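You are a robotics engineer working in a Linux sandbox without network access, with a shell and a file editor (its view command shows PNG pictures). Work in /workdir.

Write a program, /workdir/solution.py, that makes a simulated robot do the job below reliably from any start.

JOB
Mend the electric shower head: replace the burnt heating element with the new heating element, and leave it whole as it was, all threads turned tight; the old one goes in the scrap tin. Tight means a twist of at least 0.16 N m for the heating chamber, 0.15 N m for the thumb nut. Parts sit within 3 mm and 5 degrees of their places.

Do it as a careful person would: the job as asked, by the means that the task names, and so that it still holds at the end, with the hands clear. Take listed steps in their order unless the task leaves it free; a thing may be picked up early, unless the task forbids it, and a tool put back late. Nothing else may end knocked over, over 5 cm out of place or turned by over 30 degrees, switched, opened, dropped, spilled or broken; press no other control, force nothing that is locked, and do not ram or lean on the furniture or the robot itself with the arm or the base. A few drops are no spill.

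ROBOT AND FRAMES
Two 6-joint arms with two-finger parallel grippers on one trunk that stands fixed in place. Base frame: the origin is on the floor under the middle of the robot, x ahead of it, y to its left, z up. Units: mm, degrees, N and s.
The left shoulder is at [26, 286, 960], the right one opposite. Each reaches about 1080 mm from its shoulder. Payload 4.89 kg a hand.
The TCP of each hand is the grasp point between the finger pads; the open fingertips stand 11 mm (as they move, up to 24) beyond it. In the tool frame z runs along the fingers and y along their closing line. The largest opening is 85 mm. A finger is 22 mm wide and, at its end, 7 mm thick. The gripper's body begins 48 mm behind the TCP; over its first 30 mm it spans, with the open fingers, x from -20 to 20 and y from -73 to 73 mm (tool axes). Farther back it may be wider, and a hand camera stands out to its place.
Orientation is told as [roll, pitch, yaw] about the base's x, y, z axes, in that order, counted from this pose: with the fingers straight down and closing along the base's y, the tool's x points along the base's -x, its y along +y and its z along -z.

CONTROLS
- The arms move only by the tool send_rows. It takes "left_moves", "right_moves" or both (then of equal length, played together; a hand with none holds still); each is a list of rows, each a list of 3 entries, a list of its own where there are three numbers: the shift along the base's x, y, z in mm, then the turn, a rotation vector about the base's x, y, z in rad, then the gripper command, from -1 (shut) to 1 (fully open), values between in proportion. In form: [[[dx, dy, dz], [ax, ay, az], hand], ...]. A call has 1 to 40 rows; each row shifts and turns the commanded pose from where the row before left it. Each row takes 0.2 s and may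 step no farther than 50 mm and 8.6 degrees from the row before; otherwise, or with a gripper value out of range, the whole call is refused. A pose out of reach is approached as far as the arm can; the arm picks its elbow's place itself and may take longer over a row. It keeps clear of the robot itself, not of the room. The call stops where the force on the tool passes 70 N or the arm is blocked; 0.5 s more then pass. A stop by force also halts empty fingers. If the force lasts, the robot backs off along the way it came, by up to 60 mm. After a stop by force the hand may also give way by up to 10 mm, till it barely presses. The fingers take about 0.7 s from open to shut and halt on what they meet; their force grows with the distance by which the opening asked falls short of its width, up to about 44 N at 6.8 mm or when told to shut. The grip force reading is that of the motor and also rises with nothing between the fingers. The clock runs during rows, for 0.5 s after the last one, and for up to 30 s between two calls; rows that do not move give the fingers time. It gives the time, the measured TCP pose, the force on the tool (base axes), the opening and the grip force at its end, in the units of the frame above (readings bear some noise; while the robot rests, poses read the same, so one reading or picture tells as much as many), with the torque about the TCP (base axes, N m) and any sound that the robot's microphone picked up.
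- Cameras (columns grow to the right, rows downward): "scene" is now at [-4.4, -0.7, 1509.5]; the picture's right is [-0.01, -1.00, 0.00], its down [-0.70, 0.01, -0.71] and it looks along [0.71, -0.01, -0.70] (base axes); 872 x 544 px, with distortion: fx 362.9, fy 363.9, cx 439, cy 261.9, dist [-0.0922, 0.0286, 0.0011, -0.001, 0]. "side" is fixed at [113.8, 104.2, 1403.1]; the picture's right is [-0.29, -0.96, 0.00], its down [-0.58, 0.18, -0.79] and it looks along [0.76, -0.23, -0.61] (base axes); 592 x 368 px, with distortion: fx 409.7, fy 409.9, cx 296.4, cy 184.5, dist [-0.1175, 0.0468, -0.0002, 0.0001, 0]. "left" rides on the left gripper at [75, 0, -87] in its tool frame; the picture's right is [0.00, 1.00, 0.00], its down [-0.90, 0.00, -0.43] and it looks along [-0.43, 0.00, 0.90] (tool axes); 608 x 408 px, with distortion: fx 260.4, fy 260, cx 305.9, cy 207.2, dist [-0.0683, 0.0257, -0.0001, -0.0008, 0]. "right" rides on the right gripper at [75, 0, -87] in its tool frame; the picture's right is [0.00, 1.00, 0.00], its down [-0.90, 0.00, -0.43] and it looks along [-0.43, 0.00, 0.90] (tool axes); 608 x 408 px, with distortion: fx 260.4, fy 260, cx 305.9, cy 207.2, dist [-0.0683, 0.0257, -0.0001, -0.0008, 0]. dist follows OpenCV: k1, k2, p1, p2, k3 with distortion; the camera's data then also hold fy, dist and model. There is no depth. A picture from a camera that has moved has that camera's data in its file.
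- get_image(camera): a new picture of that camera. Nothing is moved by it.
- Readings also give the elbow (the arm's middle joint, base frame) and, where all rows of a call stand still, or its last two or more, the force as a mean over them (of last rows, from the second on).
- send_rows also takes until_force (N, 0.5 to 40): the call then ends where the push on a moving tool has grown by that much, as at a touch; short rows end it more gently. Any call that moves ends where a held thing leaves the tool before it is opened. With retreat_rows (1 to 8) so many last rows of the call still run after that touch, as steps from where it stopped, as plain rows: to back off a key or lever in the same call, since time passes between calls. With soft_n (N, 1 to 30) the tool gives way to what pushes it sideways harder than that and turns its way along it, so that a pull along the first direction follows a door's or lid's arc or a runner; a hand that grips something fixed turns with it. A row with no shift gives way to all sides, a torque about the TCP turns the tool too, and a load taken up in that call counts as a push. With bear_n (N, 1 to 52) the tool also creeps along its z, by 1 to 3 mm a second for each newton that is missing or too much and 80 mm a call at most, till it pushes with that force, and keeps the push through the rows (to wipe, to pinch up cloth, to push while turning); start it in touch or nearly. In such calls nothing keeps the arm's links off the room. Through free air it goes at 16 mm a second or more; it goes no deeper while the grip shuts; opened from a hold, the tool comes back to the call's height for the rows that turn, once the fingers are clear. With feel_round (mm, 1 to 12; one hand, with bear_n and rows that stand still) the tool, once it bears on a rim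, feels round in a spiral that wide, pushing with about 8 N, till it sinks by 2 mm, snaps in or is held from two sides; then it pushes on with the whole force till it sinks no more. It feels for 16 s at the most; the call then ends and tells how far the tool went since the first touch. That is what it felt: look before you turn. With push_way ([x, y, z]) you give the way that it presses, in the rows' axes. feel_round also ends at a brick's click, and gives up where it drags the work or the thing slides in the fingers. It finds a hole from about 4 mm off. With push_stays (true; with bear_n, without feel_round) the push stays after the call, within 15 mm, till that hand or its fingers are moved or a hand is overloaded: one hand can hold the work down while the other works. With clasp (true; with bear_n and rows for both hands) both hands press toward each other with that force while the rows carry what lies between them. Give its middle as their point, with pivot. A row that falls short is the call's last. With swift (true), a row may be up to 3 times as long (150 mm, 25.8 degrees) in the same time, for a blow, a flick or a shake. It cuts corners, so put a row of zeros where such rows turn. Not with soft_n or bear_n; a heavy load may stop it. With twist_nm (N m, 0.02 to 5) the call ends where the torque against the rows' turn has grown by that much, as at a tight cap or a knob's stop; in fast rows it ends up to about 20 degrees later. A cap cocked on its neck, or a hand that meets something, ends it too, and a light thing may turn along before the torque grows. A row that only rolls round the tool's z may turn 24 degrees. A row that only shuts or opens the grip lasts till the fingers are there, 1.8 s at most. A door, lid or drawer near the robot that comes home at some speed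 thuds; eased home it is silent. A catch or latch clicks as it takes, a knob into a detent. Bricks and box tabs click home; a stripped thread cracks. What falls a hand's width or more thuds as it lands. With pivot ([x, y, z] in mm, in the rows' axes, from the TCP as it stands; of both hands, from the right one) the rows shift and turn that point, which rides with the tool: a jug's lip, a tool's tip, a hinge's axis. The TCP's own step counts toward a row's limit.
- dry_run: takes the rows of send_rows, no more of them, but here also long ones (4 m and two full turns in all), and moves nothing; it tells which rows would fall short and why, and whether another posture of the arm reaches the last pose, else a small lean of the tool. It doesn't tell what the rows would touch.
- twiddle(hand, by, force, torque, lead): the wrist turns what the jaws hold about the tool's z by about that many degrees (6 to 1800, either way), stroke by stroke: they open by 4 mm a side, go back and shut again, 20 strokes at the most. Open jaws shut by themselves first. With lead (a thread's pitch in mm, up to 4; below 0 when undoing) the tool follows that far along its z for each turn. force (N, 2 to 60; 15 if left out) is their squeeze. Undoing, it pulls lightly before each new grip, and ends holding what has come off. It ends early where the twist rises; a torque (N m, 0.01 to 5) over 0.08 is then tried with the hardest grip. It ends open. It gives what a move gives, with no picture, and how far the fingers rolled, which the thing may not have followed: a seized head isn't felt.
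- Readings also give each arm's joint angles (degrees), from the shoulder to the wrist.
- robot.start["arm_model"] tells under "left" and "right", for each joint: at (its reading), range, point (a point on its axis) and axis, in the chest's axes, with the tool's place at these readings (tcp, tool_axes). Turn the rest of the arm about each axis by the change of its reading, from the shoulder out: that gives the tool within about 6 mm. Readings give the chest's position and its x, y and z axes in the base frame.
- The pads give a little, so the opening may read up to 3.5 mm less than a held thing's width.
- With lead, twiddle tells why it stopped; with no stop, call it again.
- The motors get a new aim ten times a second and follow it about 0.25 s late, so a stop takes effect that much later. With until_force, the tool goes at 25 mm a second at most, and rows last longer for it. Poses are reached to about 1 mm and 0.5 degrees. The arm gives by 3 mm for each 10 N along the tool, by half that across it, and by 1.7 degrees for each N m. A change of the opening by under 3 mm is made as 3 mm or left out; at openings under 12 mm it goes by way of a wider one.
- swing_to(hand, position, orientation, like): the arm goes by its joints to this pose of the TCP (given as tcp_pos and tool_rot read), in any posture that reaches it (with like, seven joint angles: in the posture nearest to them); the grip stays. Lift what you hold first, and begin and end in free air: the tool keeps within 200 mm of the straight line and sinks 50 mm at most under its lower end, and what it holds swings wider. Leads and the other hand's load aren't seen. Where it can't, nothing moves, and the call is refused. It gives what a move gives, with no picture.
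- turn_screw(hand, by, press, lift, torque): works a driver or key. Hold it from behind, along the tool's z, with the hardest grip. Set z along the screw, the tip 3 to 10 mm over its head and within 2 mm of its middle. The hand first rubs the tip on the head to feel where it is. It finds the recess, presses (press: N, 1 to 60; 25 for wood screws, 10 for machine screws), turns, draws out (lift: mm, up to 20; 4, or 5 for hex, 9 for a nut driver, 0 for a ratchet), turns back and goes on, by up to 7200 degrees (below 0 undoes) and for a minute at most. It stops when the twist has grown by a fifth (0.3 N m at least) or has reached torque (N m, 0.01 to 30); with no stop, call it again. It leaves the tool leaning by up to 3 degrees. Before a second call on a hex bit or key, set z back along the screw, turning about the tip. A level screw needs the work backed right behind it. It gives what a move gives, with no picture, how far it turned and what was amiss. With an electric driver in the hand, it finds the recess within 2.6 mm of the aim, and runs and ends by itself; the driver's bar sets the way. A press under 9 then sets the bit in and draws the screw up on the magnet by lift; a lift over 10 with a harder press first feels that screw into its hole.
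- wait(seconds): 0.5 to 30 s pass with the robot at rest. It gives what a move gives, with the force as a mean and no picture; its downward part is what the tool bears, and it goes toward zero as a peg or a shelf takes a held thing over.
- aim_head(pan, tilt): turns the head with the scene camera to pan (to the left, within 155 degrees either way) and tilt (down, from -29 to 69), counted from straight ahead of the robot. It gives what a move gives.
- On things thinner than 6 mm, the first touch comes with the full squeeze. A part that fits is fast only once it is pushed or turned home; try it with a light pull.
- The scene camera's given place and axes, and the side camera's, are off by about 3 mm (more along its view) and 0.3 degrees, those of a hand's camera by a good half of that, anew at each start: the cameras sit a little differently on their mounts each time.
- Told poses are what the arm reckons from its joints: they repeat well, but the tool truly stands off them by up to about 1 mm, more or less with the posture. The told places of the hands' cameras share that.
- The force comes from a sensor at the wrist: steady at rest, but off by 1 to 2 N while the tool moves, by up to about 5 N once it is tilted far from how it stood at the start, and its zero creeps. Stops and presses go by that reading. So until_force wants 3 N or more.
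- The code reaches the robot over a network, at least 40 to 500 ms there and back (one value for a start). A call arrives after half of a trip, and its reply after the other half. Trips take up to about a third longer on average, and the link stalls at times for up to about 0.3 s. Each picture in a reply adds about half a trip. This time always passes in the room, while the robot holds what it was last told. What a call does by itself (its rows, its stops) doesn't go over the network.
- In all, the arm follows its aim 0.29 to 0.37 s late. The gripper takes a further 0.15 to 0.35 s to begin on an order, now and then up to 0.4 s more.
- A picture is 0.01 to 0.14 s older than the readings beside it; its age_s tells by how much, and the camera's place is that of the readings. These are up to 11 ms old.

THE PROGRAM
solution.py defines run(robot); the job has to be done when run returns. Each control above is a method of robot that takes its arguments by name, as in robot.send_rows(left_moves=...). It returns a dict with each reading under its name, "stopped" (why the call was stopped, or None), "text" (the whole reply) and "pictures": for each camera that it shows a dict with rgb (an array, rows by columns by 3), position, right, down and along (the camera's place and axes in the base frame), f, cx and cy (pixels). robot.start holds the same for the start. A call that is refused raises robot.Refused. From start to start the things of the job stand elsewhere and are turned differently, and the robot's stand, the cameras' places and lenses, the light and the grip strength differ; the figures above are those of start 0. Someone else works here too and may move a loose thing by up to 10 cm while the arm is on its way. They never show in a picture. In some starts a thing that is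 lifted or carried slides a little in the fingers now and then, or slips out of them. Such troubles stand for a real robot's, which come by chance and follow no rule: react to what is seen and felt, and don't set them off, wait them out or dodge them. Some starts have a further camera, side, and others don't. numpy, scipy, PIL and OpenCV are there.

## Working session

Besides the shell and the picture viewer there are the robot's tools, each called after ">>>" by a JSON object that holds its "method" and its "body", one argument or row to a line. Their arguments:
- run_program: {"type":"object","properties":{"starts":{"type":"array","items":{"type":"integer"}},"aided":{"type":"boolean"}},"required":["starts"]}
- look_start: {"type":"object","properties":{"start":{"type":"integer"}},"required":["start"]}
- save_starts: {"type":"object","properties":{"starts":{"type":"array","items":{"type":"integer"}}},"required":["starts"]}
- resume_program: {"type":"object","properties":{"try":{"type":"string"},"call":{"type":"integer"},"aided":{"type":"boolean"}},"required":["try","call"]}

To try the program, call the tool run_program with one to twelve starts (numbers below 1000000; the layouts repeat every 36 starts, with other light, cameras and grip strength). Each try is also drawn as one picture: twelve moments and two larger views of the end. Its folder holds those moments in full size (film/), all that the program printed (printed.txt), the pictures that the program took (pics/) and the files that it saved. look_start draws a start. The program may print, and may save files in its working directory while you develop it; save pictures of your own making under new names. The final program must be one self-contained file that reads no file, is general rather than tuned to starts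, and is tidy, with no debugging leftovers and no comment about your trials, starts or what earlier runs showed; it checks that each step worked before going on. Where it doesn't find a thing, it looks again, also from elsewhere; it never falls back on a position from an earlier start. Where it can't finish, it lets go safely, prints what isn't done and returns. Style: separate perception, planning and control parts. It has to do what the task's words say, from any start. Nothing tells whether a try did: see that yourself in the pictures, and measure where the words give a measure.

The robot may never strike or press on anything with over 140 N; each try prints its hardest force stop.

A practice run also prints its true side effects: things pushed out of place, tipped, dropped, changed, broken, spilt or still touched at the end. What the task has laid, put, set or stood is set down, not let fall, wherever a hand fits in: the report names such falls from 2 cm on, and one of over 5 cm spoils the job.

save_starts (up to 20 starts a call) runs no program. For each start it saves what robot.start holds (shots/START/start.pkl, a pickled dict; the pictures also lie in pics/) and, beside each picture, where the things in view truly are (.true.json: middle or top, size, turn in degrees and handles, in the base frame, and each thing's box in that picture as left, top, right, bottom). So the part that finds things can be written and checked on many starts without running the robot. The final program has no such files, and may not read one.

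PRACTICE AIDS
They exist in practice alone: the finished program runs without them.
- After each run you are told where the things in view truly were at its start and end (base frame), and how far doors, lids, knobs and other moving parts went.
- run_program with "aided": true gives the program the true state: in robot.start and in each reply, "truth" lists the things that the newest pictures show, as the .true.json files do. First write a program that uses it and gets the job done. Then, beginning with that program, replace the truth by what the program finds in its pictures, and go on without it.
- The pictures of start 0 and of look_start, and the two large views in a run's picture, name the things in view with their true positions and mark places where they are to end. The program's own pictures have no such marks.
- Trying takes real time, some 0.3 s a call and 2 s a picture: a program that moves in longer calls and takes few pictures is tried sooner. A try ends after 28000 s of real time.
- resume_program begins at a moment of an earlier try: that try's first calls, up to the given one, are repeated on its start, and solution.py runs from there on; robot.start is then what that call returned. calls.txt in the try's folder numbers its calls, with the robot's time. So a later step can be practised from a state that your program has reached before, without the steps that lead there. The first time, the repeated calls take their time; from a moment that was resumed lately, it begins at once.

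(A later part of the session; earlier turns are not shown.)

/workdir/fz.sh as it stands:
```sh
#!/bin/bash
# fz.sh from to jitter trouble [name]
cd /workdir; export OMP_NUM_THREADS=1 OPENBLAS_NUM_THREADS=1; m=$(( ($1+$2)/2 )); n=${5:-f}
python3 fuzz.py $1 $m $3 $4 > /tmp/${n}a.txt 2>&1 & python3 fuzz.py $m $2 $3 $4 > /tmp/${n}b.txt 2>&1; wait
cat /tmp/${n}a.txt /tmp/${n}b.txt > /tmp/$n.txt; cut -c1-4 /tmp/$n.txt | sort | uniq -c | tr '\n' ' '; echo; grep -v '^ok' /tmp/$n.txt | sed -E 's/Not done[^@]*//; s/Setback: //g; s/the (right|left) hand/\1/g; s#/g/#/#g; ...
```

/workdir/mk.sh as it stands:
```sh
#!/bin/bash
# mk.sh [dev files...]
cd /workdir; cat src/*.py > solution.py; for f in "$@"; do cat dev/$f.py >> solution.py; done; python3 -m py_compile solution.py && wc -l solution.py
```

```bash
cd /workdir && cat src/50_control.py; sed -n 1,260p src/60_job.py
```

```text
# ======================================================================================
# Control
# ======================================================================================

class Arm:
    """Moves one arm and its fingers, and gives its readings."""
    GIVE = 0.3      # mm for each N along the tool
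    SLACK = 1.3     # how far the measured pose may be from the commanded one in free air

    def __init__(self, rig, hand):
        self.rig, self.hand = rig, hand
        self.model = Kinematics(rig.readings, hand)
        self.aim, self.asked = self.pose, self.opening
        self.held_width = None
        self.idle_lift = self.idle_twist = 0.0

    def _reading(self, name):
        return self.rig.readings[f"{self.hand}_{name}"]

    @property
    def pose(self):
        return Pose(np.array(self._reading("tcp_pos"), float), tool_axes(*self._reading("tool_rot")[::-1]))

    @property
    def opening(self):
        return float(self._reading("gripper_width"))

    @property
    def lift(self):
        """The upward force on the tool."""
        return self._reading("wrist_force")[2] - self.idle_lift

    @property
    def twist(self):
        """The torque on the tool about the vertical."""
        return self._reading("ft_torque")[2] - self.idle_twist

    def tare(self):
        """Take the force and torque in free air as zero."""
        self.rest()
        self.idle_lift, self.idle_twist = self._reading("wrist_force")[2], self._reading("ft_torque")[2]

    def balls(self):
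        centres, radii = self.model.balls(self.pose.position, self.pose.axes, self.opening)
        return centres[0], radii

    def send(self, steps, still=0, **options):
        """Run steps of (shift, rotation vector), then rest for some rows. Returns why it stopped, or None."""
        fingers = float(np.clip(self.asked / 42.5 - 1, -1, 1))
        steps = list(steps) + [(np.zeros(3), np.zeros(3))] * still
        for first in range(0, len(steps), 40):
            batch = steps[first:first + 40]
            rows = [[shift.tolist(), rotation.tolist(), fingers] for shift, rotation in batch]
            reply = self.rig.call("send_rows", **{f"{self.hand}_moves": rows}, **options)
            stopped = reply["stopped"] or next((name for name in reply if "out of reach" in name), None)
            self._note(batch, stopped, options)
            if self.held_width and not self._holds(self.held_width):
                self.held_width = None
                raise Setback(f"what the {self.hand} hand held has slipped out")
            if stopped:
                return stopped
        return None

    def _note(self, steps, stopped, options):
        """Keep track of the commanded pose, which the measured one follows only roughly."""
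        start, seen = self.aim, self.pose
        for shift, rotation in steps:
            self.aim = Pose(self.aim.position + shift, Rotation.from_rotvec(rotation).as_matrix() @ self.aim.axes)
        line = self.aim.position - start.position
        if stopped and "row's line" in stopped and line.any():
            self.aim = start.shifted(line * ((seen.position - start.position) @ line) / (line @ line))
        elif stopped or not self.held_width and np.linalg.norm(seen.position - self.aim.position) > self.SLACK:
            self.aim = seen
        elif "bear_n" in options:
            self.aim = self.aim.raised(seen.position[2] - self.GIVE * options["bear_n"] - self.aim.position[2])

    def follow(self, poses, **options):
        steps = [(b.position - a.position, Rotation.from_matrix(b.axes @ a.axes.T).as_rotvec())
                 for a, b in zip([self.aim] + poses, poses)]
        return self.send(steps, **options)

    def move(self, corners, step=45.0):
        """Go through free air along straight lines, pausing at each corner."""
        poses, here = [], self.aim
        for corner in corners:
            if np.linalg.norm(corner.position - here.position) + 100 * np.abs(corner.axes - here.axes).max() > 0.3:
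                poses += ([here] if poses else []) + self.model.glide(here, corner, step)
                here = corner
        stopped = self.follow(poses)
        if not stopped and np.linalg.norm(self.pose.position - here.position) > self.SLACK:
            self.aim = self.pose
            stopped = self.follow(self.model.glide(self.aim, here, step))
        if stopped:
            raise Blocked(f"the {self.hand} hand was stopped on its way")

    def feel(self, goal, force, step=5.0):
        """Go slowly toward a pose, and tell whether something was touched on the way."""
        return bool(self.follow(self.model.glide(self.aim, goal, step), until_force=force))

    def nudge(self, height, step=1.5, still=2):
        """Raise (or lower) the commanded pose, whatever load the tool bears."""
        count = max(int(np.ceil(abs(height) / step)), 1)
        self.send([(UP * height / count, np.zeros(3))] * count, still)

    def ease(self):
        """Rise or sink till the tool hardly pushes or pulls."""
        for _ in range(5):
            if abs(self.lift) > 2.0:
                self.nudge(1.4 * self.GIVE * self.lift, 3.0, 3)

    def untwist(self):
        """Turn till the tool hardly twists."""
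        self.rest()
        for _ in range(8):
            if abs(self.twist) > 0.06:
                self.roll(1.5 * np.sign(self.twist), still=3)

    def tug(self):
        """Pull lightly at what the fingers hold, and tell whether it is fast."""
        start = self.pose.position[2]
        for _ in range(8):
            self.nudge(1.5, still=3)
            if self.lift < -3.5:
                self.ease()
                return True
            if self.pose.position[2] > start + 3.5:
                break
        return False

    def roll(self, degrees, rise=0.0, step=22.0, **options):
        """Turn the upright tool about the vertical, anticlockwise as seen from above. Returns why it stopped, or None."""
        count = max(int(np.ceil(abs(degrees) / step)), 1)
        return self.send([(UP * rise / count, UP * np.radians(degrees) / count)] * count, **options)

    def roll_room(self):
        """How far the upright tool can still turn clockwise (below zero) and anticlockwise."""
        wrist = self.model.wrist_angle(self.pose)
        return wrist - WRIST_RANGE, wrist + WRIST_RANGE

    def rest(self):
        """Stand still for a moment, so that the force readings are steady."""
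        self.send([], still=3)

    def open(self, opening):
        self.asked, self.held_width = min(opening, 85.0), None
        if abs(self.opening - self.asked) > 2:
            self.send([], still=2)

    def grip(self, width, squeeze=0.0):
        """Shut the fingers, and tell whether they hold something of that width."""
        self.asked = squeeze
        self.send([], still=2)
        self.held_width = width if self._holds(width) else None
        return bool(self.held_width)

    def _holds(self, width):
        return max(width - 4.5, self.asked + 1.2) < self.opening < width + 2.5


class Rig:
    """The robot, with its latest readings, its arms and its cameras."""

    def __init__(self, robot):
        self.robot, self.readings = robot, dict(robot.start)
        self.arms = {hand: Arm(self, hand) for hand in ("left", "right")}
        self.mount = np.zeros(6)
        self.heard = ""

    def call(self, control, **arguments):
        reply = getattr(self.robot, control)(**arguments)
        self.readings.update(reply)
        self.heard += str(reply.get("heard") or "")
        return reply

    def view(self, camera, picture):
        arms = {hand: (arm.pose, arm.opening, *arm.balls()) for hand, arm in self.arms.items()}
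        view = View(picture, arms, camera if camera in arms else None)
        return view.correct(self.mount) if camera == "right" else view

    def first_views(self):
        return [self.view(camera, picture) for camera, picture in self.robot.start["pictures"].items()]

    def look(self, camera):
        return self.view(camera, self.call("get_image", camera=camera)["pictures"][camera])

    def face(self, xy):
        """Turn the scene camera toward a place on the table."""
        sight = at(xy, TABLE_Z) - self.robot.start["pictures"]["scene"]["position"]
        self.call("aim_head", pan=bearing(sight), tilt=min(bearing((np.hypot(*sight[:2]), -sight[2])), 65.0))


# ======================================================================================
# The job
# ======================================================================================

class Bench:
    """The robot at its table: it gets the hands about, and keeps track of where the things are."""
    LEFT_REST = Pose.upright((450, 420), 1080, 0)
    OVERVIEW = 305.0    # height of the TCP over the table at which the hand passes over everything
    HOVER = 42.0        # height of the TCP over a thing that is looked at

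    def __init__(self, robot):
        self.rig = Rig(robot)
        self.left, self.right = self.rig.arms["left"], self.rig.arms["right"]
        self.layout = Layout(TableMap())
        self.planner = Planner(self.layout, self.rig.arms)
        self.grasp = None
        self.attempt = 0

    # ---- getting about ----

    def go(self, goal):
        """Take the right hand, with what it holds, through free air to a pose."""
        corners = self.planner.route(self.right, goal, self.grasp)
        if corners is None:
            raise Blocked("the right hand has no free way")
        self.right.move(corners, 32.0 if self.grasp else 45.0)

    def go_left(self, goal):
        """Take the left hand to a pose high over the table."""
        self.left.move(self.planner.route(self.left, goal, wanted=35.0) or [goal])

    def rise(self, height, step=15.0):
        """Take the right hand straight up to a height over the table."""
        self.right.move([self.right.aim.at_least(TABLE_Z + height)], step)

    def foot_height(self):
        """Of the held part, over the table."""
        return self.right.pose.point(self.grasp.foot)[2] - TABLE_Z

    def hold_head(self):
        """Take the head by its pipe, while the right hand's camera watches from above."""
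        before, pose = copy(self.layout.head), self.near_pipe(self.planner.work_poses())
        self.close_on_pipe(self.see_head(self.look()) and before.carries(pose, self.layout.head))

    def shift_head(self):
        """Slide the head to where both hands can work on it, with the right hand out of the way."""
        head, left = self.layout.head, self.left
        self.go(self.planner.lookout(self.layout.tin.xy, 0, self.grasp) or self.right.aim)
        pose = self.near_pipe([self.right.pose])
        spot = self.planner.work_spot(pose)
        self.close_on_pipe(pose)
        left.move([head.carries(left.aim, spot)], 4.0)
        head.move_to(spot)
        self.release_head()

    def near_pipe(self, right_poses):
        """Bring the open left hand near the pipe, and give the pose to take it in."""
        self.left.open(PIPE_OPENING)
        pose, corners = self.planner.way_to_pipe(right_poses)
        self.left.move(corners)
        return pose

    def close_on_pipe(self, pose):
        if not pose or self.left.feel(pose, 12.0) or not self.left.grip(2 * PIPE_RADIUS):
            self.release_head()
            self.seek_head()
            raise Setback("the shower head's pipe was not where it had been")

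    def release_head(self):
        """Let go of the pipe, and take the left hand away. Its way is free while the right hand is over the head."""
        left = self.left
        if left.held_width or left.opening < PIPE_OPENING:
            left.open(PIPE_OPENING)
        if left.pose.position[2] < TABLE_Z + STUD_TOP + HEADROOM:
            if not self.planner.can_leave(self.LEFT_REST):
                with suppress(Blocked):
                    self.go(self.planner.waiting_pose(self.grasp))
            left.move([stand_off(left.aim)], 15.0)
        self.go_left(self.LEFT_REST)

    # ---- looking ----

    def look(self):
        """A view from the right hand. It also tells how a held part sits in the fingers."""
        view = self.rig.look("right")
        if self.grasp:
            self.grasp = find_held(view, self.grasp) or self.grasp
            return view.past(self.grasp)
        return view

    def views_of(self, xy, sides):
        """Views of a place from above, from one side after another."""
        for side in sides:
            pose = self.planner.lookout(xy, side, self.grasp)
            if pose and self.planner.route(self.right, pose, self.grasp):
                self.go(pose)
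                yield self.look()

    def seek(self, name, near, find):
        """Look for a thing round a place, and then all over the table; find(view, tiles) gives its spot or None."""
        tiles = self.layout.table.tiles()
        elsewhere = sorted(self.layout.table.tiles(4 * TILE), key=lambda xy: distance(xy, near))
        for count, xy in enumerate([near, near] + elsewhere):
            if count == 1:
                self.release_head()
            for view in self.views_of(xy, ((0, 100, -100), (180, 50, -50), (0,))[min(count, 2)]):
                spot = find(view, tiles[np.linalg.norm(tiles - xy, axis=1) < (150 if count == 0 else 220)])
                if spot:
                    return spot
        raise Failure(f"the {name} is nowhere to be seen")

    def seek_thing(self, name, shape, spot):
        others = self.layout.places(but=spot)
        spot.move_to(self.seek(name, spot.xy, lambda view, tiles: find_within([view], shape, tiles, others)))

    def seek_head(self):
        head, fitted = self.layout.head, self.layout.fitted
        head.move_to(self.seek("shower head", head.xy, lambda view, tiles: find_head(view, tiles, fitted)))

    def seek_part(self, part, near):
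        """Find a part that is somewhere on the table, or on the spray face. What one view shows, another has to bear out."""
        layout = self.layout

        def spot_in(view, tiles):
            on_face = FACE in layout.fitted and distance(view.tool.position, layout.head.xy) < 200
            return find_part(view.between(layout.posts()), part, tiles) or on_face and find_on_face(view, part, layout.head)

        def find(view, tiles):
            first = spot_in(view, tiles)
            for other in self.views_of(first.xy, (-70, 70, 180, -30, 30)) if first else ():
                second = spot_in(other, [first.xy])
                if second and second.tilt == first.tilt and distance(first.xy, second.xy) < 10:
                    return second
            return None

        layout.take(part)
        layout.laid[part] = self.seek(part.name, near, find)

    def see_head(self, view):
        """Correct the head's place, and tell whether it is seen there."""
        seen = find_near(view, with_pipe(self.layout.fitted), self.layout.head)
        if seen:
            self.layout.head.move_to(seen)
        return bool(seen)

    def hover(self, shape, spot, pose_over):
        """Bring the right hand over a thing, correct its place, and tell whether it is seen there."""
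        for _ in range(3):
            self.go(pose_over())
            seen = find_near(self.look(), shape, spot)
            if not seen or spot.move_to(seen) < 5.0:
                return bool(seen)
        return False

    def survey(self):
        """Find the table and the things on it."""
        layout, table = self.layout, self.layout.table
        views = self.rig.first_views()
        table.add(views)
        head = find_within(views, head_shape(layout.fitted), table.tiles())
        middle = head.xy if head else table.tiles().mean(0)
        outward = self.planner.outward(middle)
        self.left.move([self.LEFT_REST])
        self.right.move([Pose.upright(middle - 130 * heading(outward), TABLE_Z + self.OVERVIEW, outward)])
        self.rig.face(middle)
        views += [self.rig.look("scene"), self.look()]
        table.add(views[-2:])
        layout.head = find_within(views, head_shape(layout.fitted), table.tiles()) or Spot(middle)
        layout.block = find_within(views, BLOCK, table.tiles(), layout.places()) or Spot(middle)
        layout.tin = find_within(views, TIN, table.tiles(), layout.places()) or Spot(middle)
        layout.map_clutter()
        self.seek_head()
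        self.measure_head()
        self.seek_thing("spare element", BLOCK, layout.block)
        self.seek_thing("scrap tin", TIN, layout.tin)
        layout.map_clutter()

    def measure_head(self):
        """Look at the head from all round, which also tells how the camera sits on the hand."""
        layout, head, views = self.layout, self.layout.head, []
        over, middle = self.planner.within_reach(head.xy, 225), self.planner.outward(head.xy) - 10
        for height, side in ((220, -45), (220, 135), (160, 45), (160, -135)):
            self.go(Pose.upright(over, TABLE_Z + height, middle + side))
            views.append(self.look())
        layout.table.add(views)
        views = [view for view in views if self.see_head(view)]
        if len(views) < 3:
            raise Setback("the shower head was not seen from all round")
        spot, self.rig.mount = calibrate(views, head, layout.fitted)
        head.move_to(spot)

    def see_in_tin(self):
        """Whether something lies in the scrap tin, as seen from where the hand is or else from other sides."""
        tin = self.layout.tin
        for view in chain([self.look()], self.views_of(tin.xy, (0, 60, -60))):
            seen = find_near(view, TIN, tin)
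            if seen and lies_in_tin(view, seen):
                return True
        return False

    def see_seated(self, part):
        """How far over its seat in the head a part is, as seen from where the hand is or else from other sides; or None."""
        head = self.layout.head
        rises = (find_seated(view, head, part) for view in chain([self.look()], self.views_of(head.xy, (70, -70))))
        return next((rise for rise in rises if rise is not None), None)

    def locate(self, part):
        """Find a part that has got away below the right hand."""
        layout, xy = self.layout, self.right.pose.position[:2]
        rise = self.see_seated(part) if distance(xy, layout.head.xy) < 30 else None
        if rise is not None and rise > part.thread - 4:
            layout.fitted.append(part)
        elif part is NEW and distance(xy, layout.block.xy) < 30 and find_near(self.look(), SPARE, layout.block):
            layout.in_block.append(part)
        elif part is OLD and distance(xy, layout.tin.xy) < 150 and self.see_in_tin():
            layout.in_tin.append(part)
        else:
            self.seek_part(part, xy)


class Repair(Bench):
    """Takes the shower head apart, swaps the element and builds the head up again."""
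    TRIES = 8
    MEETING = Spot(np.array([660.0, -80.0])).pose.raised(280.0)     # where one hand passes a part to the other
    SPOTS_CLOSE_BY = sorted(grid((0, 0), 1.8, 1.8, 0.9).reshape(-1, 2), key=np.linalg.norm)[:21]

    def run(self):
        outer = (NUT, SEAL, FACE, SIEVE, CHAMBER)
        steps = ([("take off", part, self.lay_aside) for part in outer]
                 + [("scrap", OLD, self.scrap), ("plug in", NEW, self.plug_in)]
                 + [("put back", part, self.put_on) for part in reversed(outer)])
        try:
            self.persist(self.survey)
            while steps:
                self.persist(self.bring, *steps[0][1:])
                steps.pop(0)
        except Exception as error:
            print(f"Stopped: {error}. Not done: " + ", ".join(f"{verb} the {part.name}" for verb, part, _ in steps) + ".")
        self.withdraw()

    def persist(self, step, *arguments):
        """Do a step, and after a setback do it afresh."""
        setback = None
        for self.attempt in range(self.TRIES):
            try:
                if setback:
                    self.get_clear(isinstance(setback, Blocked))
                return step(*arguments)
            except Setback as error:
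                print(f"Setback: {error}.")
                setback = error
        raise Failure(setback)

    def get_clear(self, blocked):
        """Lift the right hand clear, with a part only if that is loose. If a way was blocked, clear the left hand away."""
        right = self.right
        if self.grasp and (not right.held_width or self.grasp.part in self.layout.fitted):
            right.open(self.grasp.part.width + 16)
```

```bash
cd /workdir && sed -n 260,580p src/60_job.py
```

```text
            right.open(self.grasp.part.width + 16)
            self.grasp = None
        self.rise(self.layout.tallest + HEADROOM + (self.grasp.foot[2] if self.grasp else self.HOVER))
        if blocked:
            self.release_head()

    def withdraw(self):
        """Put down what is still held, and take both hands clear."""
        with suppress(Exception):
            self.get_clear(False)
            if self.grasp:
                self.lay_aside(self.grasp.part)
        with suppress(Exception):
            if self.right.held_width:
                self.right.feel(self.right.aim.raised(-self.foot_height() - 5), 4.0)
                self.let_go(self.layout.tallest)
        with suppress(Exception):
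            self.release_head()
        with suppress(Exception):
            self.rise(220.0)

    def bring(self, part, deliver):
        """Take a part from wherever it is, and deliver it."""
        layout = self.layout
        if not self.grasp and not layout.has(part):
            self.locate(part)
        if part in layout.fitted:
            self.take_off(part)
        elif part in layout.laid or part in layout.in_block:
            self.pick_up(part)
        if self.grasp and abs(self.grasp.lean) > 45 and part not in RINGS:
            self.stand_up(part)
        while self.grasp and self.grasp.lean:
            self.lay_aside(part)
            self.pick_up(part)
        if self.grasp:
            deliver(part)

    # ---- taking and letting go ----

    def close_on(self, grasp, pose):
        """Go down round a part that is in some pose, and take it."""
        right, part = self.right, grasp.part
        if right.feel(grasp.around(pose, right.aim.yaw), 8.0):
            raise Setback(f"the fingers met something over the {part.name}")
        if not right.grip(part.width, part.squeeze):
            right.open(part.width + 16)
            raise Setback(f"the fingers missed the {part.name}")
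        self.grasp = grasp.taken(right.pose, pose)

    def let_go(self, top):
        """Open the fingers, and rise over a height."""
        self.right.open(self.grasp.part.width + 16)
        self.grasp = None
        self.rise(top + self.HOVER, 20.0)

    def stand_up(self, part):
        """Have the left hand hold a part that was taken lying, so that the right one can take it from above."""
        left, right, upright = self.left, self.right, Grasp.planned(part)
        beside = Pose(self.MEETING.point((0, 0, part.tips - 20)), tool_axes(-45, -105))
        yaw = 45 if self.grasp.lean > 0 else -135
        self.go(self.grasp.around(self.MEETING, yaw))
        left.open(part.width + 30)
        self.go_left(beside.advanced(-90))
        if left.feel(beside, 8.0) or not left.grip(part.width):
            raise Blocked(f"the left hand missed the {part.name}")
        right.open(part.width + 20)
        self.grasp = None
        right.move([right.aim.advanced(-60), upright.around(self.MEETING.raised(90), yaw)])
        self.close_on(upright, self.MEETING)
        left.open(part.width + 30)
        left.move([beside.advanced(-90)])
        self.go_left(self.LEFT_REST)

    # ---- at the table ----

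    def over_part(self, part):
        """Bring the open right hand over a part, and give the grasp to take it in."""
        layout, spare, grasp = self.layout, part in self.layout.in_block, None
        spot = layout.block if spare else layout.laid[part]

        def pose_over():
            nonlocal grasp
            grasp, yaw, room = self.planner.way_to_take(part, spot, self.right.aim.yaw + 30 * self.attempt)
            if self.left.held_width and (room < 12 or grasp.lean or not self.planner.can_lift(part, spot)):
                self.release_head()
                return pose_over()
            return grasp.around(layout.pose_of(part), yaw).raised(part.height + 10 + self.HOVER - part.hang)

        if self.hover(BLOCK if spare else part_shape(part, spot.tilt), spot, pose_over):
            return grasp
        if spare:
            self.seek_thing(part.name, BLOCK, spot)
        else:
            self.seek_part(part, spot.xy)
        raise Setback(f"the {part.name} was not where it had been")

    def lay_aside(self, part):
        xy, yaw = self.planner.resting_place(self.grasp)
        spot = self.grasp.spot(xy, yaw)
        self.go(self.grasp.over(xy, HEADROOM + 4, yaw))
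        self.look()
        touched = self.right.feel(self.grasp.over(xy, -9, yaw), 3.5, 2.5)
        if not touched or self.foot_height() > part.resting(spot.tilt).position[2] + 12:
            raise Setback(f"the {part.name} did not meet the table")
        self.layout.laid[part] = spot
        self.let_go(part.height + 10)
        if not find_near(self.look(), part_shape(part, spot.tilt), spot):
            self.seek_part(part, xy)

    def pick_up(self, part):
        """Take a part from the table or, the spare element, from its block."""
        layout, right = self.layout, self.right
        spare = part in layout.in_block
        right.open(part.width + 24)
        self.close_on(self.over_part(part), layout.pose_of(part))
        on_face = not spare and layout.laid[part].base
        layout.take(part)
        right.move([right.aim.raised(HEADROOM)], 6.0)
        if on_face:
            self.start_over(part, "may have leant on the spray face's hub")
        if spare:
            right.move([right.aim.raised(38)], 15.0)
            slot = find_near(self.look(), SLOT, layout.block) or layout.block
            self.grasp.spin = slot.yaw - right.pose.yaw

    def scrap(self, part):
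        right, tin = self.right, self.layout.tin
        if not self.hover(TIN, tin, lambda: self.planner.tin_pose(self.grasp).raised(70 + 12 * self.attempt)):
            self.seek_thing("scrap tin", TIN, tin)
            raise Setback("the scrap tin was not where it had been")
        pose = self.planner.tin_pose(self.grasp)
        self.go(pose.raised(70))
        right.move([pose.raised(14)], 15.0)
        right.feel(pose.raised(-12), 3.5, 2.0)
        if not find_near(self.look(), TIN, tin):
            raise Setback("the scrap tin was not under the hand")
        self.let_go(right.aim.position[2] - TABLE_Z + 40)
        if not self.see_in_tin():
            raise Setback(f"the {part.name} was not seen in the scrap tin")
        self.layout.in_tin.append(part)

    # ---- at the head ----

    def over_head(self, part, yaws=None, prefer=None):
        """Have the left hand hold the head, and bring the right one over it, turned so that it can go down to a part's seat."""
        layout, newly_held = self.layout, not self.left.held_width

        def pose_over(yaws, prefer):
            grasp = self.grasp or Grasp.planned(part)
            over = layout.head_top + (HEADROOM if self.grasp else self.HOVER - part.hang)
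            yaw, _ = self.planner.best_yaw(lambda yaw: [grasp.over(layout.head.xy, height, yaw) for height in (over, part.seat)],
                                           part.width + 18, but=PARTS, yaws=yaws, prefer=prefer)
            return grasp.over(layout.head.xy, over, yaw)

        if newly_held:
            if not self.planner.can_work():
                self.shift_head()
            self.go(pose_over(layout.head.yaw + np.array([90.0, -90.0]), None))
            self.hold_head()
        self.go(pose_over(yaws, prefer))
        view = self.look()
        if newly_held or FACE not in layout.fitted:     # the face has too much play to tell a small shift by
            self.see_head(view)

    def take_off(self, part):
        """Free a part from the head and lift it clear."""
        layout = self.layout
        self.right.open(part.width + 18)
        self.over_head(part)
        if part.pitch:
            self.unscrew(part)
        else:
            self.close_on(Grasp.planned(part), layout.pose_of(part))
        layout.take(part)
        self.right.nudge(12.0, 2.0, 0)
        self.rise(layout.head_top + HEADROOM + self.grasp.foot[2], 12.0)

    def regrip(self, part, rise, clockwise):
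        """Open, turn the wrist as far as it goes one way, and take a part again that stands so high over its seat."""
        right = self.right
        right.open(part.width + 14)
        self.grasp = None
        right.roll(right.roll_room()[0 if clockwise else 1])
        right.tare()
        self.close_on(Grasp.planned(part), self.layout.head.pose.raised(part.seat + rise))

    def unscrew(self, part):
        right, rise = self.right, 0.0
        for stroke in range(part.strokes):
            self.regrip(part, min(rise, part.thread), clockwise=True)
            if stroke == 0:
                right.roll(30.0, step=5.0)
            turn_by = right.roll_room()[1]
            right.roll(turn_by, part.pitch * turn_by / 360, 18.0)
            rise += part.pitch * turn_by / 360
            if rise > part.thread - 1.5 * part.pitch and not right.tug():
                return
        raise Setback(f"the {part.name} did not come off its thread")

    def lower_into_place(self, yaw, rim, has_gone_in):
        """Lower the held part past a rim till it rests, there and at spots close by, till has_gone_in(count of tries)."""
        right, part, head = self.right, self.grasp.part, self.layout.head
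        right.tare()
        if right.feel(self.grasp.over(head.xy, rim + 10, yaw), 6.0):
            raise Setback(f"the {part.name} met something over its place")
        for count, offset in enumerate(self.SPOTS_CLOSE_BY):
            right.move([self.grasp.over(head.xy + offset, rim + 5, yaw)], 12.0)
            right.feel(self.grasp.over(head.xy + offset, part.seat + part.thread - 9, yaw), 4.0, 2.5)
            if has_gone_in(count):
                return
            right.nudge(4.0, 4.0, 0)
        self.start_over(part, "did not go into its place")

    def leave_fitted(self, part):
        """Let go of a part on the head, and see that it is down on its seat."""
        self.let_go(self.layout.head_top)
        rise = self.see_seated(part)
        if rise is None and not part.pitch:     # the twist of a screwed part has shown that it is there
            self.seek_part(part, self.layout.head.xy)
            raise Setback(f"the {part.name} did not stay on the head")
        if rise is not None and rise > 3.5:
            self.take_off(part)
            self.start_over(part, "was not down on its seat")

    def start_over(self, part, fault, upside_down=False):
        """Set down and taken afresh, a part sits true in the fingers. An element cannot stand on its blade, and is kept."""
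        if part.stands:
            self.get_clear(False)
            self.lay_aside(part)
        if upside_down and self.layout.laid[part].tilt == STANDING:
            self.layout.laid[part].tilt = UPSIDE_DOWN
        raise Setback(f"the {part.name} {fault}")

    def plug_in(self, part):
        """The element's blade goes into a slot that runs along the pipe."""
        right, head = self.right, self.layout.head
        self.over_head(part, head.yaw - self.grasp.spin + np.array([0.0, 180.0]))
        yaw = right.aim.yaw + wrap(head.yaw - self.grasp.spin - right.aim.yaw, 180)
        self.lower_into_place(yaw, SOCKET_TOP, lambda count: self.foot_height() < SOCKET_TOP - 4
                              or self.wind_in(91 if self.attempt or count > 4 else 21))
        self.rig.heard = ""
        for _ in range(16):
            right.nudge(-1.5, still=3)
            if right.lift > (20.0 if "snap" in self.rig.heard else 32.0):
                break
        right.ease()
        if "snap" not in self.rig.heard and not right.tug():
            raise Setback(f"the {part.name} did not snap in")
        self.layout.fitted.append(part)
        self.leave_fitted(part)

    def wind_in(self, reach):
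        """Turn the element to and fro on the socket's rim, with a light push, and tell whether its blade drops in."""
        right, start, turned = self.right, self.foot_height(), 0
        least, most = right.roll_room()
        least = int(np.clip(-reach, least, most - 2 * reach))
        for goal in (2, -2, *range(-7, least - 1, -7), *range(0, least + 2 * reach + 1, 7)):
            right.roll(goal - turned, step=0.5 if abs(goal) == 2 else 1.2 if abs(goal - turned) < 10 else 4.0, bear_n=5.0)
            turned = goal
            if self.foot_height() < start - 3.0 or abs(right.twist) > 0.2:
                right.untwist()
                return True
        return False

    def put_on(self, part):
        layout, right = self.layout, self.right
        rim = {CHAMBER: RING_TOP, FACE: STUD_TOP - FACE_ROOF, NUT: STUD_TOP + 3}.get(part, STUD_TOP)
        if part.pitch:
            self.over_head(part, [self.planner.turned_back(layout.head.xy)])
            self.lower_into_place(right.aim.yaw, rim, lambda _: self.catch_thread(part))
        else:
            self.over_head(part, prefer=layout.head.yaw - self.grasp.spin)
            self.lower_into_place(right.aim.yaw, rim, lambda _: self.foot_height() < (rim + 2 * part.seat) / 3)
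        layout.fitted.append(part)
        if part.pitch:
            self.screw_on(part)
        self.leave_fitted(part)

    def catch_thread(self, part):
        """Turn a part clockwise with a light push, and tell whether its thread has taken."""
        self.right.roll(self.right.roll_room()[0], step=part.pace, bear_n=4.0, twist_nm=0.11)
        past_thread = self.foot_height() < part.seat + 3
        if self.right.tug():
            return True
        if past_thread and part is NUT:
            self.start_over(part, "is upside down", upside_down=True)
        return False

    def screw_on(self, part):
        right, rise = self.right, part.thread - part.pitch * WRIST_RANGE / 180
        for _ in range(part.strokes):
            self.regrip(part, max(rise, 0.0), clockwise=False)
            turn_by = right.roll_room()[0]
            if right.roll(turn_by, part.pitch * turn_by / 360, part.pace, twist_nm=0.11) and self.tighten(part):
                return
            rise += part.pitch * turn_by / 360
        raise Setback(f"the {part.name} did not come tight")

    def tighten(self, part):
        """Turn on in small steps, and tell whether the twist has come well over what is asked for."""
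        right, most = self.right, 0.0
        for count in range(60):
            if right.roll_room()[0] > -3:
                self.regrip(part, 0.0, clockwise=False)
            right.roll(-3.0, still=3)
            most = max(most, right.twist)
            slipping = right.twist < most - 0.07
            if most > part.twist or slipping and most > part.least_twist + 0.07:
                return True
            if count > 10 and most < 0.08:
                return False
        return most > part.least_twist + 0.03


def run(robot):
    Repair(robot).run()
```

```bash
cd /workdir && ./mk.sh && (timeout 570 ./fz.sh 0 100 25 0 | head -20)
```

```text
2089 solution.py
      1 FAIL      94 ok         5 warn 
warn 26 L21 13s 1297 right has no free way. @face:take_off/rise
warn 50 L2 7s 1144 drew 1 mm 12 deg
warn 56 L8 12s 1156 right has no free way. @chamber:pick_up
warn 66 L18 6s 1162 drew 15 mm -0 deg
FAIL 80 L27 0s 121 Stopped: left cannot reach the shower head's pipe. @nut:take_off/over_head/shift_head/go
warn 98 L2 13s 1131 drew 21 mm 24 deg
```

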